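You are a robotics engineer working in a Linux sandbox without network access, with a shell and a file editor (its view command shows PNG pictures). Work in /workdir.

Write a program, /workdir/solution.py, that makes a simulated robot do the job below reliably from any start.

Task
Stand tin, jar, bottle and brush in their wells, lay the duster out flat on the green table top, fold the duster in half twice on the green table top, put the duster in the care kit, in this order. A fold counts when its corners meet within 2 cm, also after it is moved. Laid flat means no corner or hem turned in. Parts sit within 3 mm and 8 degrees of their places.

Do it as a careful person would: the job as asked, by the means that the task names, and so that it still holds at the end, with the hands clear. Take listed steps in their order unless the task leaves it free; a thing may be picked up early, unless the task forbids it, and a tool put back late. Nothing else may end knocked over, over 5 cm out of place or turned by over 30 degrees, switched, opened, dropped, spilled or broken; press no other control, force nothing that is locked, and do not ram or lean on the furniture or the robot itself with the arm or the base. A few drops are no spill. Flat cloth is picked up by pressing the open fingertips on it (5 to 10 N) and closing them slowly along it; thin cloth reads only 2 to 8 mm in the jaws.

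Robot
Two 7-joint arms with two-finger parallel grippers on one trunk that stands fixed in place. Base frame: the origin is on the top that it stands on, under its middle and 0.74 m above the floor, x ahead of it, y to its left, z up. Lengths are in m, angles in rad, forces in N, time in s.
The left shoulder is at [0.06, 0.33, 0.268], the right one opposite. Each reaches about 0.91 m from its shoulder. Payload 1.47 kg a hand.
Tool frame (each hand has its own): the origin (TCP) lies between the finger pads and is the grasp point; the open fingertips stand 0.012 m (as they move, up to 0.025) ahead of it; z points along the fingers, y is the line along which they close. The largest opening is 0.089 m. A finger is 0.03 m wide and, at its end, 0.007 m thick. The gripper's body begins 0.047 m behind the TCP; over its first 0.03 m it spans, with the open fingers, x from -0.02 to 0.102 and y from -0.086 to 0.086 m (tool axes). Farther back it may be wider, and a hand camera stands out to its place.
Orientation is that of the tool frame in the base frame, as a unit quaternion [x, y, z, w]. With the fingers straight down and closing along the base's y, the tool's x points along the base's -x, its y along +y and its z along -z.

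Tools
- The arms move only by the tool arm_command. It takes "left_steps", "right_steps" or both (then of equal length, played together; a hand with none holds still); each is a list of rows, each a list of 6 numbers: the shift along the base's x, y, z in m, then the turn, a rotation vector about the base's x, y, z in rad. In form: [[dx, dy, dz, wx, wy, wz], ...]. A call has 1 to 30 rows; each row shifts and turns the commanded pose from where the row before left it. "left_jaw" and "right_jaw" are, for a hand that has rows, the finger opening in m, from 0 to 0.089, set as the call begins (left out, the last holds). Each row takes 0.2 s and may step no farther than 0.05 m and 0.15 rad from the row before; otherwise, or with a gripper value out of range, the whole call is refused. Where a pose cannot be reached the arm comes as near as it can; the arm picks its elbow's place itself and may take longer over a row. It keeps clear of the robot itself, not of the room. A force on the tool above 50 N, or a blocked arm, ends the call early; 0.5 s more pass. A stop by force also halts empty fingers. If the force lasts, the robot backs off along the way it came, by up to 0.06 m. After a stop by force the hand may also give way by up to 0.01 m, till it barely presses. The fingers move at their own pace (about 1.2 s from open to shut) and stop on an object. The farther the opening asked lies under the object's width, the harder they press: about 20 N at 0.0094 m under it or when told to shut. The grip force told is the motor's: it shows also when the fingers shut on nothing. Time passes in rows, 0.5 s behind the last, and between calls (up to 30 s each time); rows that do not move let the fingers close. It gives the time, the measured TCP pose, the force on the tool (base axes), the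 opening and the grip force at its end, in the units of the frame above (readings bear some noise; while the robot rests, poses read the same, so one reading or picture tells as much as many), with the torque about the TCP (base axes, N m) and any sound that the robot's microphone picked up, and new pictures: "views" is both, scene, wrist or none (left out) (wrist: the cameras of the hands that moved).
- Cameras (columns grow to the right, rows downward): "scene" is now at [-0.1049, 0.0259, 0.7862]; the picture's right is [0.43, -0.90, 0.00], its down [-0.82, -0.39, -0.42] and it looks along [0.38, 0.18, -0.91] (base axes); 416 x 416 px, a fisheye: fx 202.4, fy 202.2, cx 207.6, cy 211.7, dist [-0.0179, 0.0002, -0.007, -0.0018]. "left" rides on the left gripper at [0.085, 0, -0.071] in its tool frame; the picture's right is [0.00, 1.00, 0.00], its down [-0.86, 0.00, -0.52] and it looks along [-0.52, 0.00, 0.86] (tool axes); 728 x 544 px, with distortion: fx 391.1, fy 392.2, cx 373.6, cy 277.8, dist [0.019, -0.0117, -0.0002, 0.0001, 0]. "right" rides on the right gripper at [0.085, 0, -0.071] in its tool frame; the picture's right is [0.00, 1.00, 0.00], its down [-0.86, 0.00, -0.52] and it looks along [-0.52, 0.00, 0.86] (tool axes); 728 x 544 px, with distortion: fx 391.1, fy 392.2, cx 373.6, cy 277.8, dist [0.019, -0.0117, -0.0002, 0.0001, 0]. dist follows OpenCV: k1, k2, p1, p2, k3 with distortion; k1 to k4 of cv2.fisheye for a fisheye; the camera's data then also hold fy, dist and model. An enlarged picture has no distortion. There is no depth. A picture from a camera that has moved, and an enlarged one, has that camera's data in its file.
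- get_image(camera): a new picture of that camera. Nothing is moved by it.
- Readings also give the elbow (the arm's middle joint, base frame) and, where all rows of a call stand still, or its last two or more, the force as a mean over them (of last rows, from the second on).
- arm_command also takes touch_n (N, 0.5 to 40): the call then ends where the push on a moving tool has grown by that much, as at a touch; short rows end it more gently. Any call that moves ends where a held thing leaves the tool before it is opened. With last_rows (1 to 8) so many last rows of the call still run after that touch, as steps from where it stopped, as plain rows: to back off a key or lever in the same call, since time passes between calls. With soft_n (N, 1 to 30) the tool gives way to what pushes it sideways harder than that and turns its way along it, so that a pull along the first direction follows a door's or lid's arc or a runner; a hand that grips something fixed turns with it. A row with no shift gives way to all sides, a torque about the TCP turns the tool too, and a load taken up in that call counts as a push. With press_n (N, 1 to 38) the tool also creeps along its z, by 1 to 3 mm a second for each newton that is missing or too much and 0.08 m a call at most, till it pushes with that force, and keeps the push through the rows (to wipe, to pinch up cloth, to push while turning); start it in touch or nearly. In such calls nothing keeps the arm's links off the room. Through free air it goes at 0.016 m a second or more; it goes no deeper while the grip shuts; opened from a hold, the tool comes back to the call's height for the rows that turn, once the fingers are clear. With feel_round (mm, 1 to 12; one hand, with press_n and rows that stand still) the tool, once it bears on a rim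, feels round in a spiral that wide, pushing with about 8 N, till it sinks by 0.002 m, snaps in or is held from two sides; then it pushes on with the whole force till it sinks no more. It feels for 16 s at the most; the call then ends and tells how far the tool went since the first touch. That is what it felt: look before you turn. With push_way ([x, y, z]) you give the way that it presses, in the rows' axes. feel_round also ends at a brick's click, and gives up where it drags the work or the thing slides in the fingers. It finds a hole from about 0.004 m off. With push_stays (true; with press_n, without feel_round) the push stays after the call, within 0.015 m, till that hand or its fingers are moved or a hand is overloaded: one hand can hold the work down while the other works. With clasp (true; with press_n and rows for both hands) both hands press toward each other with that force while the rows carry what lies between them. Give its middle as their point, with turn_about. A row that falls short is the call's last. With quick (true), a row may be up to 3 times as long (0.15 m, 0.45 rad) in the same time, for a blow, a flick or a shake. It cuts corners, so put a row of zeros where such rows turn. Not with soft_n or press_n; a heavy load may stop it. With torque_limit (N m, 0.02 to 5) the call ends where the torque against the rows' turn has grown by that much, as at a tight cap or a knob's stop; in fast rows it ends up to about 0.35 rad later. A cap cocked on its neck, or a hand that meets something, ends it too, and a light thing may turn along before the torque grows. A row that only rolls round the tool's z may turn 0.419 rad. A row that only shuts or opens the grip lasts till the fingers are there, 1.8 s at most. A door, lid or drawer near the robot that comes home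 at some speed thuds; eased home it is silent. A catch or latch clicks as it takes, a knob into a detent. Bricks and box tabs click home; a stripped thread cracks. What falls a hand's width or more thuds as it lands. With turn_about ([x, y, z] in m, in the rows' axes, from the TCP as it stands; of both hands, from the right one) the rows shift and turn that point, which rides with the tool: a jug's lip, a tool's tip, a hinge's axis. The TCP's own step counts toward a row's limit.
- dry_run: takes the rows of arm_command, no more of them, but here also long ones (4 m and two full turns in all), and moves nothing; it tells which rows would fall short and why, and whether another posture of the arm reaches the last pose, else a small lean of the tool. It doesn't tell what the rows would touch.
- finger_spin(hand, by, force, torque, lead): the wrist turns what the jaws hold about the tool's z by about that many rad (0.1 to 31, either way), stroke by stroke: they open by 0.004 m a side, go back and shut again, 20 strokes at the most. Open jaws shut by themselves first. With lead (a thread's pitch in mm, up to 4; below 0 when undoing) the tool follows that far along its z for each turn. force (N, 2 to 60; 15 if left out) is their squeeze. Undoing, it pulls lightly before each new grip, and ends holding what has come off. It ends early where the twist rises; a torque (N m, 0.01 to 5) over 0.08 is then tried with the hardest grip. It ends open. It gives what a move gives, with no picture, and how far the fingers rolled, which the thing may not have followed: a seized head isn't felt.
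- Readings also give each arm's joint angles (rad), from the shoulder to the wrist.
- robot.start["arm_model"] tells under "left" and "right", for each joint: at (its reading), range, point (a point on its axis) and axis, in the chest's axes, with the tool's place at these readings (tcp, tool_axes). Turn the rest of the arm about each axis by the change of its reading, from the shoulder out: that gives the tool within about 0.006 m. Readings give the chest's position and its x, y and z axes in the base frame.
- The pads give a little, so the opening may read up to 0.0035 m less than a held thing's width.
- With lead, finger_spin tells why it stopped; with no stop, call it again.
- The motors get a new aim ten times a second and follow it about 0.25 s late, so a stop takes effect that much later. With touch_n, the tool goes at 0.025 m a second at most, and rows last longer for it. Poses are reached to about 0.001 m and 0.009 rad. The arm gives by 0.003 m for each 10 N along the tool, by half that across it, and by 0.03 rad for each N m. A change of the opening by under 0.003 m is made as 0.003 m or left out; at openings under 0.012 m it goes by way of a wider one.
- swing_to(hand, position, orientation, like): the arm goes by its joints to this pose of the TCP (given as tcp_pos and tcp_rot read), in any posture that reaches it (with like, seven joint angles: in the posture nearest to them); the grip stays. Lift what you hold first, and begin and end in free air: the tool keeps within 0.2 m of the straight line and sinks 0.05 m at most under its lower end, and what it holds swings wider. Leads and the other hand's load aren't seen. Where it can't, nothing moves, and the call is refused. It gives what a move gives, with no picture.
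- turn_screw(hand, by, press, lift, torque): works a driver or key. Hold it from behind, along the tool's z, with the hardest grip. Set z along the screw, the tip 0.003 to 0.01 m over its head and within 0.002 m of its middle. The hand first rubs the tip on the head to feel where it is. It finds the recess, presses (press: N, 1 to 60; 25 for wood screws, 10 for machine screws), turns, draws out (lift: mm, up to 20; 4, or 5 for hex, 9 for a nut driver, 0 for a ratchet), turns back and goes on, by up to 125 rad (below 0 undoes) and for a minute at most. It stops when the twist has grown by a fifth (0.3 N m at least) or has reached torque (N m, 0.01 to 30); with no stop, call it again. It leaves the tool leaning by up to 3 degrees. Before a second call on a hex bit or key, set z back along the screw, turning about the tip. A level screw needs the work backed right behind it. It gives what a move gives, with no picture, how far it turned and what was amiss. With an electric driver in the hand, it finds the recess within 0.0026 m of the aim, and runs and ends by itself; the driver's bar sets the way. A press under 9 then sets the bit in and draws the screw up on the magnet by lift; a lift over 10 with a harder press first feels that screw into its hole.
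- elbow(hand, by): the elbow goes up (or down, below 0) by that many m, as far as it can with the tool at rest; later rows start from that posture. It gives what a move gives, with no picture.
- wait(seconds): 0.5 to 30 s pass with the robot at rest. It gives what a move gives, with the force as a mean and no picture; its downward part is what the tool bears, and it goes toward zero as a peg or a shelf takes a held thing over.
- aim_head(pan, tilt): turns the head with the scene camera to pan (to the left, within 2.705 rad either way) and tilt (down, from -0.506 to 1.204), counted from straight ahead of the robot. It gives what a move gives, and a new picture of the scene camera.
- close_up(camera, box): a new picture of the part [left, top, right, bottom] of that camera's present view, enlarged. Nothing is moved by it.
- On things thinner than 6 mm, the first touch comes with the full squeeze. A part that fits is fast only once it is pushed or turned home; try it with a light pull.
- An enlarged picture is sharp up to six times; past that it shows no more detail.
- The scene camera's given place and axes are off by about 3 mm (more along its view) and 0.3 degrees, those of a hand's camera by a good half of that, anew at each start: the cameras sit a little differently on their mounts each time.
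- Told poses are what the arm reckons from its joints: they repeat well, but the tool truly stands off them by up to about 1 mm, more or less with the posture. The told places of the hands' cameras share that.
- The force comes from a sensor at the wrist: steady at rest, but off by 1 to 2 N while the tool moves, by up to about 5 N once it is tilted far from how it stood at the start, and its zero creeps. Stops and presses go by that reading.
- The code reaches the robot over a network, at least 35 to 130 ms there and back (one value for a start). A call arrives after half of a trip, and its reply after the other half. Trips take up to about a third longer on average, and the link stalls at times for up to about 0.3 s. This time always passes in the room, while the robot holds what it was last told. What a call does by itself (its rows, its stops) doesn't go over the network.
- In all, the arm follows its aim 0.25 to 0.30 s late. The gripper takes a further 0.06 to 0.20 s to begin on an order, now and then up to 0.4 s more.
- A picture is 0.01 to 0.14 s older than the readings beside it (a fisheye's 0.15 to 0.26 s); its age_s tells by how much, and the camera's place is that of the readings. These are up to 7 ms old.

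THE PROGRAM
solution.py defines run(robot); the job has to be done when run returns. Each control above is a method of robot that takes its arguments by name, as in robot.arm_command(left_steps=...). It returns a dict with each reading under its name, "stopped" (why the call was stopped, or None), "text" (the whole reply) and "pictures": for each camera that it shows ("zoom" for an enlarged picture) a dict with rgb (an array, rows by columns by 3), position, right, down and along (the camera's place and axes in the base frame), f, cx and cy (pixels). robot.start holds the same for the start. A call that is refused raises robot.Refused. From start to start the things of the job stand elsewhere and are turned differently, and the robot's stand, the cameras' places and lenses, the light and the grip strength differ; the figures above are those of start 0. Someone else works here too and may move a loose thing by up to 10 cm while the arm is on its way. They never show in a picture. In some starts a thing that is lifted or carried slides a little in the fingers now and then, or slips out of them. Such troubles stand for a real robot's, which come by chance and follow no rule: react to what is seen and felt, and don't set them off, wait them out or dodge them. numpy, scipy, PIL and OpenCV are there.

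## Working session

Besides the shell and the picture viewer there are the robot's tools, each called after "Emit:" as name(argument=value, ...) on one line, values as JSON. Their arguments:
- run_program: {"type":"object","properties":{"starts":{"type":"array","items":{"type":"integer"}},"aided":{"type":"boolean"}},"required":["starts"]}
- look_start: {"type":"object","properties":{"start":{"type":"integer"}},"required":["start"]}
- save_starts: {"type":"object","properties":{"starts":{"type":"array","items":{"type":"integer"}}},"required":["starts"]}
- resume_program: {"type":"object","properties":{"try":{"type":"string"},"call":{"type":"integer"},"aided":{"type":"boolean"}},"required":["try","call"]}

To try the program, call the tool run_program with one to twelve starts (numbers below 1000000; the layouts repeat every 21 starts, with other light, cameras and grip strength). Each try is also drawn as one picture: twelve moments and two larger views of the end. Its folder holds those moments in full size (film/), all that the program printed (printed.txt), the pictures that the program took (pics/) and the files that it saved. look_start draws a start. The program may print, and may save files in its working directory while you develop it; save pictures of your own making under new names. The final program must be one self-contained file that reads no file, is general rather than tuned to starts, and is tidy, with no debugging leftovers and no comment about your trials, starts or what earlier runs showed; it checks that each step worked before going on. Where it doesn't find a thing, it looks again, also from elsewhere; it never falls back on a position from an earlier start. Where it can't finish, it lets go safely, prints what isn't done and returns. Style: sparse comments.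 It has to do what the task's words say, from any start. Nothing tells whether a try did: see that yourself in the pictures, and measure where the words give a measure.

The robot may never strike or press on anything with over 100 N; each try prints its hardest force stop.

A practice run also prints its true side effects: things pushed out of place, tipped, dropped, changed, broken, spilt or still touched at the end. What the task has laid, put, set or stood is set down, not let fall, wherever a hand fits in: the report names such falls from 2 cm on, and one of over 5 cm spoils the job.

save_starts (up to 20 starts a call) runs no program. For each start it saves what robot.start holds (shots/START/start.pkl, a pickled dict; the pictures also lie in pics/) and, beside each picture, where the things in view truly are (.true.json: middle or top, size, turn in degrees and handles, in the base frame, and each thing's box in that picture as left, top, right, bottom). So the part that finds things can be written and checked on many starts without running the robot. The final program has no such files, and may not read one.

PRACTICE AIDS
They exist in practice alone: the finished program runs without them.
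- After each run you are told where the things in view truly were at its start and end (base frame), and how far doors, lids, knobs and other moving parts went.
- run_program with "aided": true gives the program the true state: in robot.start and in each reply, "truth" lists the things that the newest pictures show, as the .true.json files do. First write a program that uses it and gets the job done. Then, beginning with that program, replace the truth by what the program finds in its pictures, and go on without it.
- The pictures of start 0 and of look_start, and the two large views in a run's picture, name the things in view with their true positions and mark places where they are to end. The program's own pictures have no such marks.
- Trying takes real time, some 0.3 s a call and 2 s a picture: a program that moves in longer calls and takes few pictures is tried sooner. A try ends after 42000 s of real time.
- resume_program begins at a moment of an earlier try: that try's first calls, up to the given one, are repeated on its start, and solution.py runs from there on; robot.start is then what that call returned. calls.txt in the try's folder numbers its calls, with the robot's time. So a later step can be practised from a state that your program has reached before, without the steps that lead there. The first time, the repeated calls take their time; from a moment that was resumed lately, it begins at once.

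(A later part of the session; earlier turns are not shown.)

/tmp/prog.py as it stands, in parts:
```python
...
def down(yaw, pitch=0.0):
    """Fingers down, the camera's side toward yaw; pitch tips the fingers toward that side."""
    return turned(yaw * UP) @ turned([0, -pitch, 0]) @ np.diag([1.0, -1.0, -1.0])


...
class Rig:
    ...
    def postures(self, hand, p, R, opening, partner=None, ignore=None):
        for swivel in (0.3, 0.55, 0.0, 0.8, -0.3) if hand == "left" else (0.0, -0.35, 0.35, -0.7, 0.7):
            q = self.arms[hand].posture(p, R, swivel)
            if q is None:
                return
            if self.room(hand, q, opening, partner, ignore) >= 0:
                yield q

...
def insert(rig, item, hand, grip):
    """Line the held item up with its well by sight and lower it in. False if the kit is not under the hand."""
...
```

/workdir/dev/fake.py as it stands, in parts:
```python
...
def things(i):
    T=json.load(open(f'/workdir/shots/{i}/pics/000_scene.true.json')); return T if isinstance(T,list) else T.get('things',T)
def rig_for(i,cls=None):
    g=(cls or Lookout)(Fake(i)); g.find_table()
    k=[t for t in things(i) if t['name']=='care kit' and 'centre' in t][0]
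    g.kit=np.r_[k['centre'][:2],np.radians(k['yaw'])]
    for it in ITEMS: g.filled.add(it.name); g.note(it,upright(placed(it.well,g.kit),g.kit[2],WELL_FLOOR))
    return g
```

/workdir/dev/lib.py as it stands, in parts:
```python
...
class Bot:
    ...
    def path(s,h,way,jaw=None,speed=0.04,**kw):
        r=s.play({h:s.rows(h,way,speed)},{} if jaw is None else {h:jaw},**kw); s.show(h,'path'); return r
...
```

```bash
cd /workdir && cat src/45_models.py src/50_lookout.py
```

```text
# ---------------------------------------------------------------- the things, each in its own frame

def ring(radius, z, count=60):
    out = at(heading(np.linspace(0, 2 * np.pi, count, endpoint=False)).T, 0.0)
    return radius * out + z * UP, out


def rounded_box(half, corner, z, spacing=0.002):
    centres = (np.array(half) - corner) * np.array([[1, 1], [-1, 1], [-1, -1], [1, -1]])
    points, normals = [], []
    for k, (centre, following) in enumerate(zip(centres, np.roll(centres, -1, 0))):
        out = heading((k + np.linspace(0, 1, 7)) * np.pi / 2).T
        run = np.linspace(centre, following, int(norm(centre - following) / spacing) + 2)[1:-1]
        points += [centre + corner * out, run + corner * out[-1]]
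        normals += [out, np.tile(out[-1], (len(run), 1))]
    return at(np.vstack(points), z), at(np.vstack(normals), 0.0)


def facing(points, normals, eye, least=0.2):
    return (unit(at(eye - points, 0.0)) * normals).sum(1) > least


def annulus(inner, outer):
    return lambda p: np.abs(np.linalg.norm(p, axis=-1) - (inner + outer) / 2) <= (outer - inner) / 2


def box(half, centre=0.0):
    return lambda p: (np.abs(p - centre) <= half).all(-1)


def frame(half, width):
    return lambda p: box(np.add(half, width))(p) & ~box(half)(p)


def tin_edges(eye):
    return [Edge(*ring(0.0205, 0.02835), "label", "stroke")]


def jar_edges(eye):
    disc, out = ring(0.01715, 0.0423)
    edges = [Edge(disc, -out, "yellow", "not yellow")]
    if norm(eye[:2]) > 0.35 * eye[2]:
        for radius, z, way in ((0.02035, 0.0299, -UP), (0.0205, 0.0018, UP)):
            points = ring(radius, z)[0]
            edges.append(Edge(points, way, "amber", "not amber", facing(points, out, eye, 0.5), red=True))
    return edges


def bottle_edges(eye):
    neck, out = ring(0.00937, 0.0679, 40)
    edges = [Edge(neck, -UP, "white", "black", facing(neck, out, eye))]
    if norm(eye[:2]) < 0.25 * eye[2]:
        shoulder, out = ring(0.017, 0.057)
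        return edges + [Edge(shoulder, -out, "white", "not white")]
    for z, way in ((0.016, -UP), (0.0498, UP)):
        points, out = ring(0.01724, z)
        edges.append(Edge(points, way, "white", "band", facing(points, out, eye, 0.4)))
    for side in (-1, 1):
        out = at(heading(angle_of(eye) + side * np.arccos(0.00937 / max(norm(eye[:2]), 0.01))), 0.0)
        edges.append(Edge(0.00937 * out + np.linspace(0.07, 0.08, 6)[:, None] * UP, out, "not black", "black"))
    return edges


def brush_edges(eye):
    top, out = rounded_box((0.03755, 0.017), 0.0084, 0.0358)
    low = at(top, 0.0182)
    return [Edge(top, -out, "tan", "any", ~facing(top, out, eye, -0.05), red=True),
            Edge(low, UP - out, "tan", "not wood", facing(low, out, eye, 0.05))]


class Item:
    def __init__(self, name, width, length, height, well, tip, edges, patches, bars):
        self.name, self.width, self.length, self.height = name, width, length, height
        self.well, self.tip, self.edges, self.patches = np.array(well), tip, edges, patches
        self.round, self.beads = width == length, beads(*bars)
        self.yaws = np.zeros(1) if self.round else np.arange(0, np.pi, np.pi / 18)

    def spheres(self, p, R):
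        return np.c_[self.beads[:, :3] @ R.T + p, self.beads[:, 3]]


def hoop(radius, z, bead):
    return [(p, p, bead, 1) for p in ring(radius - bead, z, 10)[0]]


ITEMS = [
    Item("tin", 0.052, 0.052, 0.028, (-0.0865, -0.062), 0.017, tin_edges,
         [(0.028, "label", annulus(0, 0.022)), (0.028, "not label", annulus(0.029, 0.035))],
         hoop(0.026, 0.009, 0.009) + hoop(0.026, 0.02, 0.009) + [((0, 0, 0.014), (0, 0, 0.014), 0.014, 1)]),
    Item("jar", 0.041, 0.041, 0.042, (-0.0765, 0.064), 0.023, jar_edges,
         [(0.042, "yellow", annulus(0, 0.016)), (0.042, "not yellow", annulus(0.02, 0.026))],
         hoop(0.0205, 0.009, 0.009) + hoop(0.0205, 0.034, 0.009) + [((0, 0, 0.021), (0, 0, 0.021), 0.0205, 1)]),
    Item("bottle", 0.034, 0.034, 0.084, (-0.1225, 0.066), 0.033, bottle_edges,
         [(0.083, "black", annulus(0, 0.007)), (0.061, "white", annulus(0.011, 0.0155)),
          (0.058, "not white", annulus(0.021, 0.027))],
         [((0, 0, 0.015), (0, 0, 0.051), 0.0175, 4), ((0, 0, 0.068), (0, 0, 0.076), 0.0105, 2)]),
    Item("brush", 0.034, 0.075, 0.036, (-0.0985, 0.001), 0.021, brush_edges,
         [(0.036, "wood", box((0.034, 0.014))), (0.03, "not wood", frame((0.042, 0.022), 0.008))],
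         [((-0.029, y, z), (0.029, y, z), 0.0095, 6) for y in (-0.008, 0.008) for z in (0.009, 0.027)]),
]


def in_well(p, spare=0.0):
    return np.any([annulus(0, item.width / 2 + spare)(p - item.well) if item.round else
                   box((item.length / 2 + spare, item.width / 2 + spare), item.well)(p) for item in ITEMS], 0)


KIT_PATCHES = [(TRAY_FLOOR, "cream", box(TRAY_HALF - 0.012, TRAY)),
               (0.028, "leather", frame(KIT_HALF - 0.008, 0.009)),
               (0.028, "leather", box((0.004, 0.09), (-0.048, 0))),
               (INSERT_TOP, "cream", lambda p: box(INSERT_HALF - 0.004, INSERT)(p) & ~in_well(p, 0.002))]


def kit_edges(eye, filled=()):
    rim, out = rounded_box(KIT_HALF, 0.015, KIT_TOP - 0.0001, 0.004)
    foot, straight = at(rim - 0.0005 * out, 0.0), np.abs(out).max(1) > 0.999
    edges = [Edge(rim, -out, "leather", "table", straight & ~facing(rim, out, eye, -0.03), red=True),
             Edge(foot, UP, "leather", "table", straight & facing(foot, out, eye, 0.03), red=True)]
    for item in (item for item in ITEMS if item.name not in filled):
        if item.round:
            (points, out), shown = ring(item.width / 2 + WELL_PLAY, INSERT_TOP, 48), True
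        else:
            points, out = rounded_box(np.array([item.length, item.width]) / 2 + WELL_PLAY, 1e-4, INSERT_TOP, 0.003)
            shown = np.abs(out).max(1) > 0.999
        edges.append(Edge(points + at(item.well, 0.0), out, "cream", "well", shown))
    for centre, half, floor in ((INSERT, INSERT_HALF, INSERT_TOP), (TRAY, TRAY_HALF, TRAY_FLOOR)):
        corners = centre + half * np.array([[-1, -1], [1, -1], [1, 1], [-1, 1]])
        for start, end in zip(corners, np.roll(corners, -1, 0)):
            inward = perp(unit(end - start))
            points = np.linspace(start, end, int(norm(end - start) / 0.004))[2:-2]
            edges.append(Edge(at(points, floor if (eye[:2] - start) @ inward > 0 else KIT_TOP), at(inward, 0.0),
                              "cream", "leather"))
    return edges


# ---------------------------------------------------------------- finding things

PARKED = {"left": ([0.36, 0.24, 0.33], down(0.0, 0.35)), "right": ([0.36, -0.3, 0.33], down(0.0, 0.35))}
OUTLOOKS = [("right", [0.33, -0.2, 0.42], down(0.0, 0.05)), ("right", [0.33, -0.2, 0.36], down(0.0, 0.6)),
            ("right", [0.27, -0.06, 0.33], down(0.6, 0.1)), ("right", [0.3, -0.36, 0.3], down(-0.2, -0.1)),
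            ("left", [0.36, 0.2, 0.38], down(0.0, 0.1)), ("right", [0.45, -0.2, 0.3], down(1.2, 0.3)),
            ("right", [0.4, -0.25, 0.3], down(-1.2, 0.3))]


class Lookout(Rig):
    def __init__(self, robot):
        super().__init__(robot)
        self.poses, self.filled, self.mounts = {}, set(), {}
        self.cloth, self.green = np.zeros((0, 2)), False

    def view(self, reply, camera):
        view = View(reply["pictures"][camera], self.mounts.get(camera, np.zeros(6)))
        return view.behind(np.vstack([self.body(hand) for hand in HANDS] + [TRUNK]))

    def look(self, camera):
        return self.view(self.call("get_image", camera=camera), camera)

    def extend_table(self, view):
        grid = plan_grid([0.3, 0.0], 0.8, 0.005)
        self.green = self.green | ndimage.binary_opening(view.sample("table", at(grid, 0.0))[0] > 0.7, iterations=3)
        labels = ndimage.label(ndimage.binary_dilation(self.green, iterations=10))[0] * self.green
        points = grid[self.green & (labels == np.bincount(labels[self.green], minlength=1).argmax())]
        if len(points) > 4000:
            self.table = np.percentile(points, [0.3, 99.7], axis=0).T.ravel()

    def find_table(self):
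        self.extend_table(self.view(self.state, "scene"))
        for pan in (0.0, 0.7, -0.7):
            if self.table is None:
                self.extend_table(self.view(self.call("aim_head", pan=pan, tilt=1.15), "scene"))
        if self.table is None:
            raise GiveUp("the green table top is not in sight")

    def table_grid(self, cell):
        x0, x1, y0, y1 = self.table
        return plan_grid([(x0 + x1) / 2, (y0 + y1) / 2], [(x1 - x0) / 2 + 0.02, (y1 - y0) / 2 + 0.02], cell)

    def park(self, hand):
        return self.arrived(hand, *PARKED[hand], 0.02) or self.travel(hand, *PARKED[hand])

    def outlook(self, hand, p, R):
        parked = self.park(other(hand))
        if not self.travel(hand, p, R) or not parked:
            self.park(other(hand))
            self.travel(hand, p, R)
        return self.look(hand)

    def fit_kit(self, view):
        """The kit's pose as this view has it, or None; the known pose follows."""
        view = view.behind([s for spheres in self.things.values() for s in spheres])

        def guesses():
            if self.kit is not None:
                yield self.kit
            for _, place in match(view, KIT_PATCHES, 0.19, np.arange(90) * np.pi / 45, self.table_grid(0.004)):
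                yield place

        best = None, None, 0.0, 0
        for guess in guesses():
            fit = fit_edges(view, lambda eye: kit_edges(eye, self.filled), *upright(guess, guess[2]),
                            [0.01, 0.01, 0.005, 0.005, 0.005, 0.1], (16, 16, 8, 4, 3))
            if fit[2] > best[2] and (fit[2] > 0.6 and fit[3] > 45 or fit[2] > 0.5 and fit[3] > 120):
                best = fit
            if best[2] > 0.8:
                break
        p, R = best[:2]
        if p is None:
            return None
        self.kit = np.r_[p[:2], angle_of(R[:, 0])]
        for item in (item for item in ITEMS if item.name in self.filled):
            self.note(item, upright(placed(item.well, self.kit), self.kit[2], WELL_FLOOR))
        return p, R

    def calibrate(self, hand, spot):
        """Find how the hand's camera sits on its mount, from views of the kit with the wrist turned."""
        corners, sightings = at(INSERT / 2 + 0.1 * heading(np.arange(4) * np.pi / 2).T, INSERT_TOP), []
        for turn in (0.0, 1.4, -1.4):
            if self.travel(hand, at(spot, 0.19), down(self.arms[hand].bearing(spot) + turn)):
                view = self.look(hand)
                kit = self.fit_kit(view)
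                if kit:
                    sightings.append((view, (corners @ kit[1].T + kit[0] - view.eye) @ view.axes))

        def misses(x):
            seen = [view.eye + (x[:3] + c @ turned(x[3:6]).T) @ view.axes.T for view, c in sightings]
            return np.r_[(np.array(seen) - placed(corners, x[6:])).ravel() / 0.0004, x[:6] / 0.003]

        if sightings:
            fit = least_squares(misses, np.r_[np.zeros(6), self.kit])
            print('mount', (fit.x[:6] * 1000).round(1), len(sightings), np.abs(fit.fun[:-6]).max())
            if np.abs(fit.fun[:-6]).max() < 4:
                self.mounts[hand], self.kit = fit.x[:6], fit.x[6:]

    def note(self, item, pose):
        self.poses[item.name], self.things[item.name] = pose, item.spheres(*pose)

    def forget(self, item):
        self.poses.pop(item.name, None)
        self.things.pop(item.name, None)

    def find(self, view, item, grid):
        """Where the item stands upright in this view, on the table or in the kit; None if it is not seen."""
        best, pose = 0.0, None
        known = self.poses.get(item.name)
        places = match(view, item.patches, 0.06, item.yaws, grid, count=4)
        for score, place in places + ([(0.5, np.r_[known[0][:2], angle_of(known[1][:, 0])])] if known else []):
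            if score < 0.2 or place[0] < 0.0:
                continue
            base = 0.0
            if self.kit is not None and box(KIT_HALF)(local(place[:2], self.kit)):
                base = WELL_FLOOR if box(INSERT_HALF, INSERT)(local(place[:2], self.kit)) else TRAY_FLOOR
            ray = at(place, item.height) - view.eye
            guess = upright(place[:2] + ray[:2] * base / ray[2], place[2], base)
            p, R, share, count = fit_edges(view, item.edges, *guess, [0.005, 0.005, 0.003, 0.005, 0.005, 0.1], (10, 5, 3))
            if share > 0.6 and count >= 24 and share + 0.3 * score > best:
                best, pose = share + 0.3 * score, upright(p, angle_of(R[:, 0]), base)
        return pose

    def survey(self, wanted):
        """Look over the table till the kit and the wanted items are found."""
        missing = {item.name for item in wanted} | {"kit"}
        for number, outlook in enumerate(OUTLOOKS):
            view = self.outlook(*outlook)
            self.extend_table(view)
            if "kit" in missing and self.fit_kit(view):
                missing.remove("kit")
            for item in ITEMS:
                if item.name not in self.filled and (number == 0 or item.name in missing):
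                    pose = self.find(view, item, self.table_grid(0.002))
                    if pose:
                        self.note(item, pose)
                        missing.discard(item.name)
            if number == 0:
                grid = self.table_grid(0.01)
                self.cloth = grid[ndimage.binary_opening(view.sample("orange", at(grid, 0.015))[0] > 0.5, iterations=2)]
            if not missing:
                break
        return missing
```

```bash
cd /workdir && cat src/60_items.py; cat dev/harness.py dev/exp.py dev/fake.py dev/tr.sh dev/notes.sh dev/cshow.py; cat solution.py
```

```text
# ---------------------------------------------------------------- standing the items in their wells

def grasp_pose(item, pose, yaw, pitch):
    R = down(yaw, pitch)
    tip = pose[0] + max(item.tip - 0.004 * abs(pitch), 0.016) * UP
    return tip - tip_length(item.width) * R[:, 2], R


def hover_over(item, grasp):
    return grasp[0] + max(0.075, item.height + 0.005) * UP, grasp[1]


def grasps(rig, item, hand, pitch):
    """Ways (yaw, opening) to take the item at this pitch, the roomiest first."""
    pose, found = rig.poses[item.name], []
    bearing = rig.arms[hand].bearing(pose[0])
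    yaws = bearing + np.arange(-7, 8) * 0.3 if item.round else angle_of(pose[1][:, 0]) + np.array([0, np.pi])
    for yaw, spare in itertools.product(yaws, (0.022, 0.012)):
        grasp = grasp_pose(item, pose, yaw, pitch)
        for q in rig.postures(hand, *grasp, item.width + spare, ignore=item.name):
            if rig.trace(hand, q, line(grasp, hover_over(item, grasp)), item.width + spare, ignore=item.name):
                room = min(rig.room(hand, q, item.width + spare + 0.01, ignore=item.name), 0.004)
                found.append((room + 0.5 * spare - 0.001 * abs(wrap(yaw - bearing)), yaw, item.width + spare))
                break
    return [way[1:] for way in sorted(found, reverse=True)]


def take(rig, item, hand, yaw, pitch, jaw):
    """Close the fingers on the item; gives its pose in the tool's frame."""
    def reachable(q):
        return rig.trace(hand, q, line(hover, grasp), jaw, ignore=item.name) is not None

    grasp = grasp_pose(item, rig.poses[item.name], yaw, pitch)
    hover = hover_over(item, grasp)
    if not rig.travel(hand, *hover, jaw, reachable):
        return None
    before, view = rig.poses[item.name], rig.look(hand)
    pose = rig.find(view, item, plan_grid(before[0][:2], 0.15, 0.002))
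    if pose is None:
        raise Retry(f"the {item.name} is not where it was")
    turn = 0.0 if item.round else wrap(2 * (angle_of(pose[1][:, 0]) - yaw)) / 2
    if norm(pose[0] - before[0]) > 0.015 or abs(turn) > 0.2:
        raise Retry(f"the {item.name} has moved")
    rig.note(item, pose)
    grasp = grasp_pose(item, pose, yaw + turn, pitch)
    over = grasp[0] + (item.height - item.tip + 0.02) * UP
    rig.move(hand, over, grasp[1])
    stopped = rig.move(hand, *grasp, step=0.005, touch_n=5)["stopped"]
    if not stopped and not rig.arrived(hand, *grasp, 0.003):
        rig.move(hand, *hover, step=0.02)
        return None
    p, R, share, _ = fit_edges(rig.look(hand), item.edges, *pose, [0.004, 0.004, 0.004, 0.005, 0.005, 0.05])
    if stopped or share < 0.45 or abs((p - rig.pose(hand)[0]) @ grasp[1][:, 1]) > 0.007:
        rig.move(hand, *hover, step=0.02)
        raise Retry(f"the {item.name} is not between the fingers")
    rig.set_jaws({hand: item.width - 0.01})
    if not holds(rig, item, hand):
        let_go(rig, item, hand, 0.02)
        raise Retry(f"the {item.name} is not gripped squarely")
    p, R, share, _ = fit_edges(rig.look(hand), item.edges, p, R, [0.004, 0.004, 0.004, 0.005, 0.005, 0.05])
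    rig.forget(item)
    return compose(inverse(rig.pose(hand)), (p, R))


def holds(rig, item, hand):
    return -0.004 < rig.opening(hand) - item.width < 0.002 and rig.state[hand + "_finger_force"] > 5


def let_go(rig, item, hand, spare):
    rig.set_jaws({hand: min(0.089, max(item.width, rig.opening(hand)) + spare)})
    rig.shift(hand, (item.height - item.tip + 0.004) * UP, step=0.008)
    rig.shift(hand, max(0.135 - rig.pose(hand)[0][2], 0.03) * UP)


def carry_path(rig, item, hand, grip, goal, q=None, start=None):
    """A low way for the held item to a tool pose where it stands; the way ends above that pose."""
    start, q = (rig.pose(hand), rig.joints(hand)) if start is None else (start, q)
    foot, goal_foot = compose(start, grip)[0], compose(goal, grip)[0]
    others = np.vstack([s for name, s in rig.things.items() if name != item.name] + [TRUNK])
    others = np.vstack([others, np.c_[at(rig.cloth, 0.03), np.full(len(rig.cloth), 0.02)]])
    ahead = at(goal[0] - start[0], 0.0)
    aside, opening = np.cross(UP, unit(ahead)), item.width + 0.004
    bends = [(0.5, 0.0)] + [(t, s * d) for d in (0.05, 0.1, 0.15) for t in (0.5, 0.85, 0.15, 1.15) for s in (-1, 1)]
    for height, long_way, (t, shift) in itertools.product((0.006, 0.038, 0.048, 0.064, 0.108), (False, True), bends):
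        rise, end = start[0] + max(height - foot[2], 0) * UP, goal[0] + (height - goal_foot[2]) * UP
        level = line((rise, start[1]), (end, goal[1]), step=0.02, turn=0.1, long_way=long_way)
        level = line((rise, start[1]), (end, goal[1]), step=(norm(ahead) + 1e-3) / (len(level) + 14 * abs(shift) / 0.15),
                     turn=0.1, long_way=long_way)
        s = np.arange(1, len(level) + 1) / len(level)
        bend = (shift * aside + (t - 0.5) * ahead * (shift != 0)) * (4 * s * (1 - s))[:, None]
        level = [(p + b, R) for (p, R), b in zip(level, bend)]
        loads = [item.spheres(*compose(pose, grip)) for pose in level]
        if all(gap(load, others) > 0.005 and rig.ground(load + [0, 0, 0, 0.01]).max() < height - 0.003 for load in loads):
            path = line(start, (rise, start[1]), step=0.012) + level
            postures = rig.trace(hand, q, path, opening, ignore=item.name)
            if postures and rig.trace(hand, postures[-1], line(level[-1], goal, step=0.02), opening, ignore=item.name):
                return path
    return None


def well_poses(rig, item, grip, hand):
    """Tool poses that stand the held item in its well, the roomiest first."""
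    found, well = [], placed(item.well, rig.kit)
    tool = inverse(grip)
    for quarter in range(0, 4, 1 if item.round else 2):
        yaw = rig.kit[2] + quarter * np.pi / 2
        if item.round:
            yaw -= angle_of(perp(tool[1][:2, 1]))
        goal = compose(upright(well, yaw, WELL_FLOOR), tool)
        for q in rig.postures(hand, *goal, item.width + 0.004, ignore=item.name):
            fingers = hand_spheres(*goal, item.width + 0.004)
            room = min([gap(fingers, s) for name, s in rig.things.items() if name != item.name] + [0.012])
            across = abs(goal[1][:2, 1] @ heading(rig.kit[2]))
            turn = abs(wrap(angle_of(goal[1][:, 0]) - rig.arms[hand].bearing(well)))
            found.append((room + 0.01 * across * (item.name == "tin") - 0.001 * turn, goal))
            break
    return [goal for _, goal in sorted(found, key=lambda entry: -entry[0])]


def free_poses(rig, item, grip, hand):
    """Tool poses that stand the held item on a free spot where the right hand can take it from above."""
    spots, here = rig.table_grid(0.02).reshape(-1, 2), compose(rig.pose(hand), grip)
    x0, x1, y0, y1 = rig.table
    taken = np.vstack([s[:, :2] for s in rig.things.values()] + [rig.cloth, TRUNK[:4, :2]])
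    room = np.minimum(cdist(spots, taken).min(1), (np.abs(local(spots, rig.kit)) - KIT_HALF).max(1) + 0.01)
    reach = np.linalg.norm(spots - rig.arms["right"].shoulder[:2], axis=1)
    usable = (room > 0.045) & (reach > 0.25) & (reach < 0.5) & (spots[:, 0] > 0.13) & (spots[:, 0] < x1 - 0.05) \
        & (spots[:, 1] > y0 + 0.05)
    cost = np.linalg.norm(spots - here[0][:2], axis=1) - 6 * np.minimum(room, 0.08)
    arm, tool = rig.arms[hand], inverse(grip)
    for spot in spots[usable][np.argsort(cost[usable])][:12]:
        for offset in (0.0, 0.6, -0.6, 1.2, -1.2, 1.8, -1.8):
            goal = compose(upright(spot, arm.bearing(spot) + offset - angle_of(-perp(-tool[1][:2, 1]))), tool)
            if next(rig.postures(hand, *goal, item.width + 0.016), None) is not None:
                yield goal


def carry(rig, item, hand, grip, goals):
    for goal in goals:
        path = carry_path(rig, item, hand, grip, goal)
        if path:
            rig.glide({hand: path})
            if not holds(rig, item, hand):
                rig.move(hand, at(rig.pose(hand)[0], 0.15), step=0.02)
                raise Retry(f"the {item.name} slipped from the fingers")
            return rig.arrived(hand, *path[-1])
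    return False


def set_down(rig, item, hand):
    p = rig.pose(hand)[0]
    rig.move(hand, at(p, tip_length(item.width) + 0.004), step=0.003, touch_n=3)
    let_go(rig, item, hand, 0.014)


def sight(rig, item, hand, grip):
    """From one picture, the kit's pose and the held item's pose in the tool's frame, where it may have slid."""
    view, tool = rig.look(hand), rig.pose(hand)
    fit = fit_edges(view, item.edges, *compose(tool, grip), [0.001, 0.0004, 0.001, 0.004, 0.02, 0.002], (5, 3, 2), tool[1])
    if fit[2] < 0.8:
        for tilt, drop, aside in itertools.product((0.0, 0.15, -0.15), (0.0, 0.007), (0.0, 0.007, -0.007)):
            guess = compose(tool, compose((np.array([aside, 0, drop]), turned([0, tilt, 0])), grip))
            wide = fit_edges(view, item.edges, *guess, [0.005, 0.0005, 0.005, 0.004, 0.1, 0.002], (16, 8, 4, 2), tool[1])
            if wide[2] > fit[2] + 0.1 and wide[3] > fit[3]:
                fit = wide
    if fit[2] > 0.5:
        grip = compose(inverse(tool), fit[:2])
    print('   share', round(fit[2], 2), fit[3], (grip[0] * 1000).round(1), 'err ')
    rig.things[item.name] = item.spheres(*compose(tool, grip))
    kit = rig.fit_kit(view)
    rig.forget(item)
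    return kit, grip


def insert(rig, item, hand, grip):
    """Line the held item up with its well by sight and lower it in. False if the kit is not under the hand."""
    for nudge in [np.zeros(2)] * 2 + [0.0008 * heading(a) for a in (1.6, 4.7, 0, 3.1)]:
        for height in (0.033, 0.029, 0.027, 0.027, 0.027):
            kit, grip = sight(rig, item, hand, grip)
            if not holds(rig, item, hand):
                raise Retry(f"the {item.name} slipped from the fingers")
            if kit is None:
                return False
            foot, R = compose(inverse(kit), compose(rig.pose(hand), grip))
            print(item.name, 'err', ((foot - at(item.well, 0)) * 1000).round(2), 'lean', round(lean(R), 4), round(angle_of(R[:, 0]), 3))
            if norm(foot[:2] - item.well) > 0.012:
                return False
            yaw = angle_of(R[:, 0]) if item.round else np.pi * round(angle_of(R[:, 0]) / np.pi)
            aim = compose(compose(kit, upright(item.well + nudge, yaw, height)), inverse(grip))
            if height < 0.028 and foot[2] < 0.03 and norm(foot[:2] - item.well - nudge) < 0.0005 and lean(R) < 0.015:
                break
            rig.move(hand, *aim, step=0.004)
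        top = rig.pose(hand)[0][2]
        rig.move(hand, aim[0] - (height - WELL_FLOOR + 0.004) * UP, aim[1], step=0.002, touch_n=4)
        depth = compose(inverse(kit), compose(rig.pose(hand), grip))[0][2]
        print('depth', round(depth, 4), rig.force(hand))
        if depth < WELL_FLOOR + 0.0025:
            return True
        rig.move(hand, at(rig.pose(hand)[0], top + 0.007), step=0.004)
    return False


def seated(rig, item, view):
    """Whether this view shows the item down in its well, rather than on top of the insert."""
    def edges(eye):
        return [edge for edge in item.edges(eye) if (edge.points[:, 2] > INSERT_TOP - WELL_FLOOR).all()]

    rig.filled.add(item.name)
    rig.note(item, upright(placed(item.well, rig.kit), rig.kit[2], WELL_FLOOR))
    kit = rig.fit_kit(view)
    play = 0.0007 if kit else 0.002
    low, high = (fit_edges(view, edges, *compose(kit or upright(rig.kit, rig.kit[2]), upright(item.well, 0.0, z)),
                           [play, play, play, 0.01, 0.01, 0.02], (6, 4, 3)) for z in (WELL_FLOOR, INSERT_TOP))
    if low[2] > max(0.5, high[2]) and lean(low[1]) < 0.08:
        return True
    rig.filled.remove(item.name)
    return False


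def pick(rig, item):
    for hand, pitches in (("right", (0.0, -0.15, -0.3, -0.45, -0.6, 0.2)), ("left", (0.0, 0.25, -0.25, 0.5))):
        if hand == "left":
            rig.park("right")
        for pitch in pitches:
            for yaw, jaw in grasps(rig, item, hand, pitch)[:3]:
                taken = take(rig, item, hand, yaw, pitch, jaw)
                if taken:
                    print('took', item.name, hand, round(yaw, 2), pitch, round(jaw, 3))
                    return hand, pitch, taken
    raise Retry(f"no way to take the {item.name}")


def stand_once(rig, item):
    if rig.survey([item]):
        raise Retry(f"the {item.name} or the kit is not in sight")
    if norm(local(rig.poses[item.name][0], rig.kit) - item.well) < 0.006:
        over = placed(item.well + [0.03, 0], rig.kit)
        if seated(rig, item, rig.outlook("right", at(over, 0.17), down(rig.arms["right"].bearing(over)))):
            return True
    if "right" not in rig.mounts:
        rig.calibrate("right", placed(INSERT / 2, rig.kit))
    hand, pitch, grip = pick(rig, item)
    try:
        for _ in range(3 if hand == "right" and abs(pitch) < 0.25 else 0):
            if not carry(rig, item, hand, grip, well_poses(rig, item, grip, hand)):
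                break
            if insert(rig, item, hand, grip):
                let_go(rig, item, hand, 0.004)
                return seated(rig, item, rig.look(hand))
    finally:
        if holds(rig, item, hand):
            carry(rig, item, hand, grip, free_poses(rig, item, grip, hand))
            set_down(rig, item, hand)
    return False


def stand(rig, item):
    for _ in range(8):
        try:
            if stand_once(rig, item):
                return
        except Retry as trouble:
            print(trouble)
    raise GiveUp(f"the {item.name} is not in its well")


"""Loads the program from src/ and wraps the robot to log and record."""
import glob, pickle, time, sys, os
import numpy as np, cv2
np.set_printoptions(precision=4, suppress=True, linewidth=170)
def source():
    return ''.join(open(f).read() for f in sorted(glob.glob('/workdir/src/*.py')))
def load(ns):
    src=source()
    path=os.path.abspath('prog.py') if '/runs/' in os.getcwd() else '/tmp/prog.py'
    open(path,'w').write(src)
    exec(compile(src,path,'exec'),ns)
class Spy:
    def __init__(s,robot,loud=False):
        s.loud=loud; s.robot=robot; s.Refused=robot.Refused; s.start=dict(robot.start); s.n=0; s.t0=time.time(); s.tag=''; s.truth=s.start.get('truth'); s.last=s.start; s.k=0
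        if 'arm_model' not in s.start:
            s.start['arm_model']=pickle.load(open('/workdir/shots/0/start.pkl','rb'))['arm_model']
        os.makedirs('rec',exist_ok=True)
    def __getattr__(s,name):
        def f(**kw):
            try: r=getattr(s.robot,name)(**kw)
            except s.Refused as e:
                open('trace.txt','a').write(f'   REFUSED {name} {str(e)[:300]}\n'); raise
            s.n+=1; s.last={**s.last,**r}
            if r.get('truth'): s.truth=r['truth']
            extra=[l for l in r['text'].split('\n') if not l.startswith(('clock','left_','right_','chest','head','hardest','stops so','left joints','right joints'))]
            hs=[h for h in('left','right') if h+'_steps' in kw or kw.get('hand')==h]
            opts={k:(round(v,4) if isinstance(v,float) else v) for k,v in kw.items() if k not in('left_steps','right_steps','like','position','orientation','hand','box')}
            msg=f"[{s.n} t={r.get('clock')} {time.time()-s.t0:.0f}s] {name} {opts}"
            for h in hs:
                if h+'_tcp_pos' in r: msg+=f" {h[0].upper()} n={len(kw.get(h+'_steps',[]))} p={r[h+'_tcp_pos']} F={r[h+'_contact_force']} o={r[h+'_opening']}/{r[h+'_finger_force']}"
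            if extra and name not in('get_image','close_up'): msg+='\n      > '+' | '.join(extra).replace("the force on the tool changed by as much as was asked; the commanded pose now lies on the row's line, as far along as the tool got","touch")[:400]
            for c,p in r.get('pictures',{}).items():
                s.k+=1; fn=f'rec/{s.n:03d}_{c}'
                cv2.imwrite(fn+'.png',p['rgb'][...,::-1])
                pickle.dump(({k:v for k,v in p.items() if k!='rgb'},{k:v for k,v in s.last.items() if k not in('pictures','text','arm_model')},s.tag),open(fn+'.pkl','wb'))
                for t in r.get('truth',[]):
                    if t['name']=='duster' and s.tag.startswith('cloth'): msg+=f"\n      cloth {t['own_corners']} open {t['lies_open']} top {t['top_z']} "+str({k:v for k,v in t.items() if k not in('own_corners','lies_open','top_z','name','corners','centre','box')})
            (print(msg,flush=True) if s.loud else 0); open('trace.txt','a').write(msg+'\n'+''.join(f"      q{h[0]} {r.get(h+'_joint angles')}\n" for h in hs))
            return r
        return f
    def thing(s,name):
        return next(t for t in s.truth if name in t['name'])
def rec(fn):
    p,st,tag=pickle.load(open(fn[:-4]+'.pkl','rb')); p['rgb']=np.ascontiguousarray(cv2.imread(fn[:-4]+'.png')[...,::-1]); return p,st,tag
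def quiet(ns):
    def p(*a): open('trace.txt','a').write('## '+' '.join(str(x) for x in a)+'\n')
    ns['print']=p
def leaning(rig, hand, p, yaw):
    arm = rig.arms[hand]
    tilt = np.interp(arm.reach(p) + 0.3 * max(p[2] - 0.15, 0), [0.1, 0.24, 0.58, 0.85], [-0.45, 0, 0, 0.6])
    return np.asarray(p, float), turned(at(-tilt * perp(heading(arm.bearing(p))), 0.0)) @ down(yaw)
def setup(robot):
    robot=harness.Spy(robot); g=Lookout(robot); robot.tag='cloth'
    g.table=np.array([-0.09,0.59,-0.45,0.475]); g.kit=np.array([0.446,-0.211,1.55])
    harness.quiet(globals())
    return robot,g
def corners(robot): return np.array(robot.thing('duster')['own_corners'])
def now(g,hands=HANDS): return {h:g.aims[h] for h in hands}
def play(g,*stops,step=0.04,**o):
    paths=together(now(g,stops[0]),*stops,step=step)
    if g.trace_both(paths) is None: raise RuntimeError('PLAN FAILS')
    return g.glide(paths,**o)
def snap(g,*cams):
    for c in cams or ('scene',): g.call('get_image',camera=c)
def overhead(g,c,h=0.42,hand='left'):
    for yaw in (0.0,-0.4,0.4,-0.8):
        R=down(yaw,0.45); p=at(c,h)-R@[0.085,0,-0.071]
        if g.park(other(hand)) and g.travel(hand,p,R): break
    snap(g,hand)
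def pinch(g,spots,jaw=0.04,press=7):
    for h,(xy,yaw) in spots.items():
        ok=g.travel(h,at(xy,0.1),down(yaw),jaw); print('travel',h,ok)
    play(g,{h:(at(xy,0.045),down(yaw)) for h,(xy,yaw) in spots.items()})
    for h,(xy,yaw) in spots.items():
        g.move(h,at(xy,0.01),step=0.005,touch_n=2.5)
    g.call('arm_command',**{h+'_steps':[STILL]*3 for h in spots},press_n=press)
    g.set_jaws({h:0 for h in spots},6,press_n=press)
def near_yaw(g,hand,xy,yaw):
    b=g.arms[hand].bearing(xy)+(0.6 if hand=='left' else -0.8)*0
    return b+wrap(2*(yaw-b))/2
def pinch(g,spots,jaw=0.03,press=7):
    for h,(xy,yaw) in spots.items():
        ok=g.travel(h,at(xy,0.1),down(yaw),jaw)
        if not ok: raise RuntimeError('TRAVEL FAILS '+h)
    play(g,{h:(at(xy,0.04),down(yaw)) for h,(xy,yaw) in spots.items()})
    for h,(xy,yaw) in spots.items():
        g.move(h,at(xy,0.01),step=0.003,touch_n=1.2)
    g.call('arm_command',**{h+'_steps':[STILL]*3 for h in spots},press_n=press)
    g.set_jaws({h:0 for h in spots},6,press_n=press)
def stretch(g,limit=1.2):
    u=unit(at(g.aims['left'][0]-g.aims['right'][0],0.0)); f0=(g.force('right')-g.force('left'))@u/2
    for i in range(30):
        play(g,{'left':(g.aims['left'][0]+0.005*u,g.aims['left'][1]),'right':(g.aims['right'][0]-0.005*u,g.aims['right'][1])})
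        if (g.force('right')-g.force('left'))@u/2-f0>limit: break
    return norm(g.aims['left'][0]-g.aims['right'][0])
def things_from_truth(g,robot):
    for it in ITEMS:
        try: t=robot.thing(it.name); g.note(it,upright(t['centre'][:2],np.radians(t['yaw'])+np.pi/2,t['foot_top_z'][0]))
        except StopIteration: pass
def overhead(g,c,h=0.40,hand='left'):
    for yaw in (0.0,-0.4,0.4,-0.8):
        R=down(yaw,0.3); p=at(c,h)-R@[0.085,0,-0.071]-at(0.04*heading(yaw),0)
        if g.park(other(hand)) and g.travel(hand,p,R,0.089): break
    snap(g,hand)
def zoomat(g,cam,pt,half=120):
    u=View(g.state['pictures'][cam]).project(at(pt,0.0)); u=np.clip(u,[half,half*0.75],[728-half,544-half*0.75])
    keep=g.state['pictures']
    g.call('close_up',camera=cam,box=[int(u[0]-half),int(u[1]-half*0.75),int(u[0]+half),int(u[1]+half*0.75)]); g.state['pictures']=keep
def pinch1(g,h,xy,yaw,jaw=0.045,press=6,pitch=0.0):
    R=down(yaw,pitch); off=-at(R[:2,2]*0.025,0)
    ok=g.travel(h,at(xy,0.08)+off,R,jaw)
    if not ok: raise RuntimeError('TRAVEL FAILS '+h)
    g.move(h,at(xy,0.036)+off)
    g.move(h,at(xy,0.01)+off,step=0.003,touch_n=1.2)
    g.call('arm_command',**{h+'_steps':[STILL]*3},press_n=press)
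    g.set_jaws({h:0},6,press_n=press)
    g.shift(h,[0,0,0.012])
    if g.state[h+'_finger_force']<10: g.set_jaws({h:0},2)
    return g.opening(h)>0.0004
def stretch(g,limit=1.2,most=0.37):
    u=unit(at(g.aims['left'][0]-g.aims['right'][0],0.0)); f0=(g.force('right')-g.force('left'))@u/2
    while norm(g.aims['left'][0]-g.aims['right'][0])<most:
        play(g,{'left':(g.aims['left'][0]+0.005*u,g.aims['left'][1]),'right':(g.aims['right'][0]-0.005*u,g.aims['right'][1])})
        if (g.force('right')-g.force('left'))@u/2-f0>limit: break
    return norm(g.aims['left'][0]-g.aims['right'][0])

def overhead(g,c,h=0.44,hand='left'):
    for yaw in (0.0,-0.4,0.4,-0.8):
        R=down(yaw,0.5); p=at(c,h)-R@[0.085,0,-0.071]-at(0.03*heading(yaw),0)
        if g.park(other(hand)) and g.travel(hand,p,R,0.089): break
    snap(g,hand)
def touch(g,h,xy,yaw,jaw,press):
    if not g.travel(h,at(xy,0.07),down(yaw),jaw): raise RuntimeError('TRAVEL FAILS '+h)
    g.move(h,at(xy,tip_length(jaw)+0.012))
    g.move(h,at(xy,0.005),step=0.003,touch_n=1.2)
    g.call('arm_command',**{h+'_steps':[STILL]*3},press_n=press)
def tippose(p,yaw,pitch=0.0,jaw=0.0):
    R=down(yaw,pitch); return np.asarray(p,float)+0.015*abs(np.sin(pitch))*UP-tip_length(jaw)*R[:,2],R
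def pinch2(g,spots,jaw,press,slide):
    for h,(xy,yaw,pitch) in spots.items():
        if not g.travel(h,*tippose(at(xy,0.05),yaw,pitch,jaw),jaw): raise RuntimeError('TRAVEL FAILS '+h)
    play(g,{h:tippose(at(xy,0.011),yaw,pitch,jaw) for h,(xy,yaw,pitch) in spots.items()})
    for h in spots: g.shift(h,[0,0,-0.03],step=0.003,touch_n=1.2)
    g.call('arm_command',**{h+'_steps':[STILL]*3 for h in spots},press_n=press,push_way=[0,0,-1])
    g.call('arm_command',**{h+'_steps':[list(at(slide[h]/5,0))+[0,0,0]]*5+[STILL]*3 for h in spots},**{h+'_jaw':0.0 for h in spots},press_n=press,push_way=[0,0,-1])
import sys; sys.path.insert(0,'/workdir/dev')
from fit1 import *
import json
class Fake:
    Refused=ValueError
    def __init__(s,i=0): s.start=pickle.load(open(f'/workdir/shots/{i}/start.pkl','rb'))
def things(i):
    T=json.load(open(f'/workdir/shots/{i}/pics/000_scene.true.json')); return T if isinstance(T,list) else T.get('things',T)
def rig_for(i,cls=None):
    g=(cls or Lookout)(Fake(i)); g.find_table()
    k=[t for t in things(i) if t['name']=='care kit' and 'centre' in t][0]
    g.kit=np.r_[k['centre'][:2],np.radians(k['yaw'])]
    for it in ITEMS: g.filled.add(it.name); g.note(it,upright(placed(it.well,g.kit),g.kit[2],WELL_FLOOR))
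    return g
#!/bin/bash
# condensed trace of the newest run (or $1)
d=${1:-$(ls -d /workdir/runs/* | tail -1)}
grep -v '^      q' $d/trace.txt | grep -v get_image | sed -e 's/arm_command //' -e "s/'//g" -e 's/ t=[0-9.]* [0-9]*s//' -e 's/, /,/g' -e 's/ {}//' | uniq | cut -c1-${W:-210}
#!/bin/bash
# usage: notes.sh run-prefix [grep-v pattern]
for d in /workdir/runs/$1_start*; do echo -n "== ${d##*_}: "; grep -E '^##|REFUSED|out of reach|thud|passed its|block' $d/trace.txt | grep -vE "${2:- err }" | sed 's/^## //' | cut -c1-${3:-90} | tr '\n' ';' | cut -c1-${4:-900}; echo; done
"""cshow.py cols width pics...: pictures with the true corners marked"""
import sys; sys.path.insert(0,'/workdir/dev')
from fit1 import *
def marked(f,crop=False):
    p,st,tag=harness.rec(f); v=View(p); im=p['rgb'][...,::-1].copy()
    for t in st.get('truth') or []:
        if t['name']=='duster':
            for i,u in enumerate(v.project(np.array(t['own_corners']))):
                u=tuple(int(x) for x in u.clip(-999,9999)); cv2.circle(im,u,7,(255,255,0),1,cv2.LINE_AA); cv2.putText(im,str(i),(u[0]+8,u[1]-4),0,0.6,(255,255,0),1,cv2.LINE_AA)
    return im
def montage(ims,names,cols,w,out='viz/m.png'):
    h=int(w*544/728); cs=[]
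    for im,n in zip(ims,names):
        s=min(w/im.shape[1],h/im.shape[0]); im=cv2.resize(im,None,fx=s,fy=s,interpolation=cv2.INTER_AREA if s<1 else cv2.INTER_CUBIC)
        c=np.zeros((h,w,3),np.uint8); c[:min(h,im.shape[0]),:min(w,im.shape[1])]=im[:h,:w]; cv2.putText(c,n,(3,14),0,0.45,(255,255,255),1); cs.append(c)
    while len(cs)%cols: cs.append(cs[0]*0)
    cv2.imwrite(out,np.vstack([np.hstack(cs[i:i+cols]) for i in range(0,len(cs),cols)]))
def short(f): return f.split('/')[-3][-11:].replace('start','s')+' '+f.split('/')[-1][:-4]
if __name__=='__main__':
    fs=sys.argv[3:]; montage([marked(f) for f in fs],[short(f) for f in fs],int(sys.argv[1]),int(sys.argv[2]))
import sys; sys.path.insert(0,'/workdir/dev')
import harness; harness.load(globals()); exec(open('/workdir/dev/exp.py').read())
D=np.radians
def run(robot):
    robot,g=setup(robot); things_from_truth(g,robot); C=corners(robot)[:,:2]
    C[1]=C[0]+C[2]-C[3]
    v=unit(C[3]-C[0]); u=unit(C[1]-C[0]); a=angle_of(v); jaw=0.034
    src={'left':C[1]-0.028*u+0.006*v,'right':C[0]+0.028*u+0.006*v}
    slide={'left':-u*jaw/2,'right':u*jaw/2}
    yaw={'left':a,'right':a+np.pi}; p0={'left':0,'right':-0.0}; p1={'left':0,'right':0.8}
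    g.park('left')
    pinch2(g,{h:(src[h],yaw[h],p0[h]) for h in HANDS},jaw,5,slide); snap(g,'left','right')
    T=0.289-0.012
    def stop(t,z): return {h:tippose(at(src[h]+slide[h]+v*T*t,z),yaw[h],p0[h]+min(1,t*1.3)*(p1[h]-p0[h])) for h in HANDS}
    play(g,stop(0.03,0.02),stop(0.42,0.12),stop(0.58,0.12),stop(0.95,0.025),stop(1,0.01),step=0.02)
    snap(g,'left','right')
    g.set_jaws({h:0.04 for h in HANDS}); snap(g,'left','right')
    play(g,{h:(g.aims[h][0]+at(0.02*v,0.01),g.aims[h][1]) for h in HANDS},stop(1.1,0.1))
    overhead(g,[0.38,0.1],0.36)
```

View /workdir/start0/pics/000_scene.png

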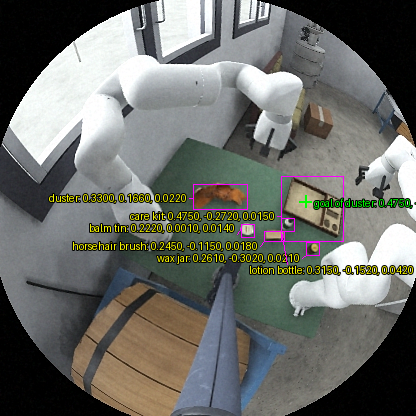

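```bash
cd /workdir && ls runs | tail -20; ls shots; python3 - <<'E'
import sys; sys.path.insert(0,'dev')
from fake import *
for i in range(21):
    try:
        T=things(i)
    except Exception as e:
        print(i,'-'); continue
    k=[t for t in T if t['name']=='care kit' and 'centre' in t][0]
    d=[t for t in T if t['name']=='duster']
    g=rig_for(i)
    print(i,'kit',np.round(k['centre'][:2],3),round(k['yaw']),'table',g.table.round(2),'cloth',np.round(d[0]['centre'][:2],2) if d else None, d[0]['lies_open'] if d else '')
print(d[0])
E
```

```text
013_start9
014_start0
014_start13
014_start2
014_start4
014_start7
014_start8
015_start2
016_start2
017_start2
018_start2
019_start2
020_start2
021_start2
022_start2
023_start2
024_start2
025_start2
026_start2
027_start2
0
1
10
11
12
13
14
15
16
17
18
19
2
20
21
22
23
3
4
42
43
5
6
7
8
9
0 kit [ 0.475 -0.272] 90 table [-0.1   0.59 -0.33  0.48] cloth [0.33 0.17] 0.19
1 kit [ 0.402 -0.195] 93 table [-0.15  0.54 -0.4   0.53] cloth [0.29 0.14] 0.19
2 kit [ 0.446 -0.211] 89 table [-0.09  0.6  -0.45  0.48] cloth [0.38 0.19] 0.2
3 kit [ 0.478 -0.285] 89 table [-0.1   0.6  -0.44  0.48] cloth [0.31 0.14] 0.19
4 kit [ 0.46  -0.238] 89 table [-0.1   0.59 -0.44  0.47] cloth [0.32 0.21] 0.25
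5 kit [ 0.451 -0.152] 96 table [-0.1   0.6  -0.09  0.52] cloth [0.34 0.28] 0.19
6 kit [ 0.456 -0.225] 89 table [-0.1   0.6  -0.44  0.48] cloth [0.37 0.18] 0.18
7 kit [ 0.455 -0.215] -99 table [-0.1   0.6  -0.13  0.48] cloth [0.35 0.2 ] 0.28
8 kit [ 0.401 -0.145] 92 table [-0.14  0.54 -0.02  0.52] cloth [0.3  0.18] 0.2
9 kit [ 0.459 -0.22 ] 85 table [-0.09  0.6  -0.45  0.48] cloth [0.34 0.19] 0.18
10 kit [ 0.435 -0.262] -98 table [-0.1   0.6  -0.32  0.48] cloth [0.38 0.2 ] 0.22
11 kit [ 0.453 -0.262] 88 table [ 0.09  0.6  -0.44  0.48] cloth [0.42 0.18] 0.21
12 kit [ 0.468 -0.172] 94 table [ 0.11  0.6  -0.46  0.48] cloth [0.33 0.22] 0.27
13 kit [ 0.456 -0.263] 93 table [-0.1   0.6  -0.44  0.48] cloth [0.31 0.17] 0.2
14 kit [ 0.435 -0.212] 91 table [-0.1   0.6  -0.24  0.48] cloth [0.31 0.13] 0.2
15 kit [ 0.455 -0.209] 94 table [-0.09  0.6  -0.09  0.52] cloth [0.38 0.27] 0.2
16 kit [ 0.451 -0.192] 84 table [-0.1   0.59 -0.45  0.48] cloth [0.4  0.15] 0.21
17 kit [ 0.416 -0.205] 92 table [-0.14  0.56 -0.39  0.53] cloth [0.31 0.23] 0.18
18 kit [ 0.469 -0.193] 93 table [-0.1   0.58 -0.44  0.48] cloth [0.36 0.22] 0.2
19 kit [ 0.36  -0.107] 89 table [-0.14  0.55 -0.4   0.54] cloth [0.3  0.18] 0.21
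20 kit [ 0.439 -0.25 ] 90 table [-0.1   0.6  -0.44  0.48] cloth [0.39 0.14] 0.25
{'name': 'duster', 'centre': [0.387, 0.139, 0.017], 'corners': [[0.385, 0.254, 0.031], [0.278, 0.179, 0.001], [0.413, 0.011, 0.009], [0.46, 0.147, 0.001]], 'top_z': 0.058, 'own_corners': [[0.413, 0.011, 0.009], [0.415, 0.134, 0.001], [0.278, 0.179, 0.001], [0.46, 0.147, 0.001]], 'lies_open': 0.25, 'box': [177, 198, 232, 232]}
```

```bash
cd /workdir && cat > /tmp/m.py <<'E'
import sys; sys.path.insert(0,'dev')
from fake import *
g=rig_for(2); g.table=np.array([-0.09,0.59,-0.45,0.475]); g.kit=None; g.things={}
far=np.array([[5,5,5,0.01]])
for hand,z in (('left',0.025),('left',0.33),('right',0.025),('right',0.33)):
    print(hand,z,' rows x 0.16..0.60, cols y 0.44..-0.08 ; symbol=least |pitch| step (0.15) at yaw 0; letters = positive pitch')
    for x in np.arange(0.16,0.61,0.04):
        s=''
        for y in np.arange(0.44,-0.09,-0.04):
            c='.'
            for k in (0,-1,1,-2,2,-3,3):
                R=down(0,0.15*k); p=np.array([x,y,z])
                if next(g.postures(hand,p,R,0.04,far),None) is not None:
                    c=str(-k) if k<=0 else 'abc'[k-1]; break
            s+=c+' '
        print(round(x,2),'\t',s)
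E
python3 /tmp/m.py
```

```text
left 0.025  rows x 0.16..0.60, cols y 0.44..-0.08 ; symbol=least |pitch| step (0.15) at yaw 0; letters = positive pitch
0.16 	 . . 3 3 3 3 2 1 0 0 0 0 0 0 
0.2 	 . . 2 2 2 2 1 0 0 0 0 0 0 0 
0.24 	 . . 1 1 1 1 0 0 0 0 0 0 0 0 
0.28 	 . . 0 0 0 0 0 0 0 0 0 0 0 0 
0.32 	 . . 0 0 0 0 0 0 0 0 0 0 0 0 
0.36 	 . . 0 0 0 0 0 0 0 0 0 0 0 0 
0.4 	 . . 0 0 0 0 0 0 0 0 0 0 0 0 
0.44 	 . . 0 0 0 0 0 0 0 0 0 0 0 0 
0.48 	 . . 0 0 0 0 0 0 0 0 0 0 0 0 
0.52 	 . . 0 0 0 0 0 0 0 0 0 0 0 0 
0.56 	 . . 0 0 0 0 0 0 0 0 0 0 0 0 
0.6 	 . . 0 0 0 0 0 0 0 0 0 0 0 0 
left 0.33  rows x 0.16..0.60, cols y 0.44..-0.08 ; symbol=least |pitch| step (0.15) at yaw 0; letters = positive pitch
0.16 	 . . 1 1 1 1 2 2 1 1 0 0 0 0 
0.2 	 . . 0 0 0 0 1 1 0 0 0 0 0 0 
0.24 	 . . 0 0 0 0 0 0 0 0 0 0 0 0 
0.28 	 . . 0 0 0 0 0 0 0 0 0 0 0 0 
0.32 	 . . 0 0 0 0 0 0 0 0 0 0 0 0 
0.36 	 . . 0 0 0 0 0 0 0 0 0 0 0 0 
0.4 	 . . 0 0 0 0 0 0 0 0 0 0 0 0 
0.44 	 . . 0 0 0 0 0 0 0 0 0 0 0 0 
0.48 	 . . 0 0 0 0 0 0 0 0 0 0 0 0 
0.52 	 . . 0 0 0 0 0 0 0 0 0 0 0 0 
0.56 	 . . 0 0 0 0 0 0 0 0 0 0 0 a 
0.6 	 . . 0 0 0 0 0 0 0 0 0 0 a a 
right 0.025  rows x 0.16..0.60, cols y 0.44..-0.08 ; symbol=least |pitch| step (0.15) at yaw 0; letters = positive pitch
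0.16 	 . . 0 0 0 0 0 0 0 0 0 0 0 0 
0.2 	 . . 0 0 0 0 0 0 0 0 0 0 0 0 
0.24 	 . . 0 0 0 0 0 0 0 0 0 0 0 0 
0.28 	 . . a 0 0 0 0 0 0 0 0 0 0 0 
0.32 	 . . b 0 0 0 0 0 0 0 0 0 0 0 
0.36 	 . . c 0 0 0 0 0 0 0 0 0 0 0 
0.4 	 . . . a 0 0 0 0 0 0 0 0 0 0 
0.44 	 . . . b 0 0 0 0 0 0 0 0 0 0 
0.48 	 . . . . a 0 0 0 0 0 0 0 0 0 
0.52 	 . . . . c a 0 0 0 0 0 0 0 0 
0.56 	 . . . . . b a 0 0 0 0 0 0 0 
0.6 	 . . . . . c b a 0 0 0 0 0 0 
right 0.33  rows x 0.16..0.60, cols y 0.44..-0.08 ; symbol=least |pitch| step (0.15) at yaw 0; letters = positive pitch
0.16 	 . . . b 0 0 0 0 0 0 0 0 0 0 
0.2 	 . . . c 0 0 0 0 0 0 0 0 0 0 
0.24 	 . . . c 0 0 0 0 0 0 0 0 0 0 
0.28 	 . . . c a 0 0 0 0 0 0 0 0 0 
0.32 	 . . . . b 0 0 0 0 0 0 0 0 0 
0.36 	 . . . . b 0 0 0 0 0 0 0 0 0 
0.4 	 . . . . c a 0 0 0 0 0 0 0 0 
0.44 	 . . . . . b a 0 0 0 0 0 0 0 
0.48 	 . . . . . c b a 0 0 0 0 0 0 
0.52 	 . . . . . . b a 0 0 0 0 0 0 
0.56 	 . . . . . . c b a a 0 0 0 0 
0.6 	 . . . . . . . c b a a 0 0 0 
```

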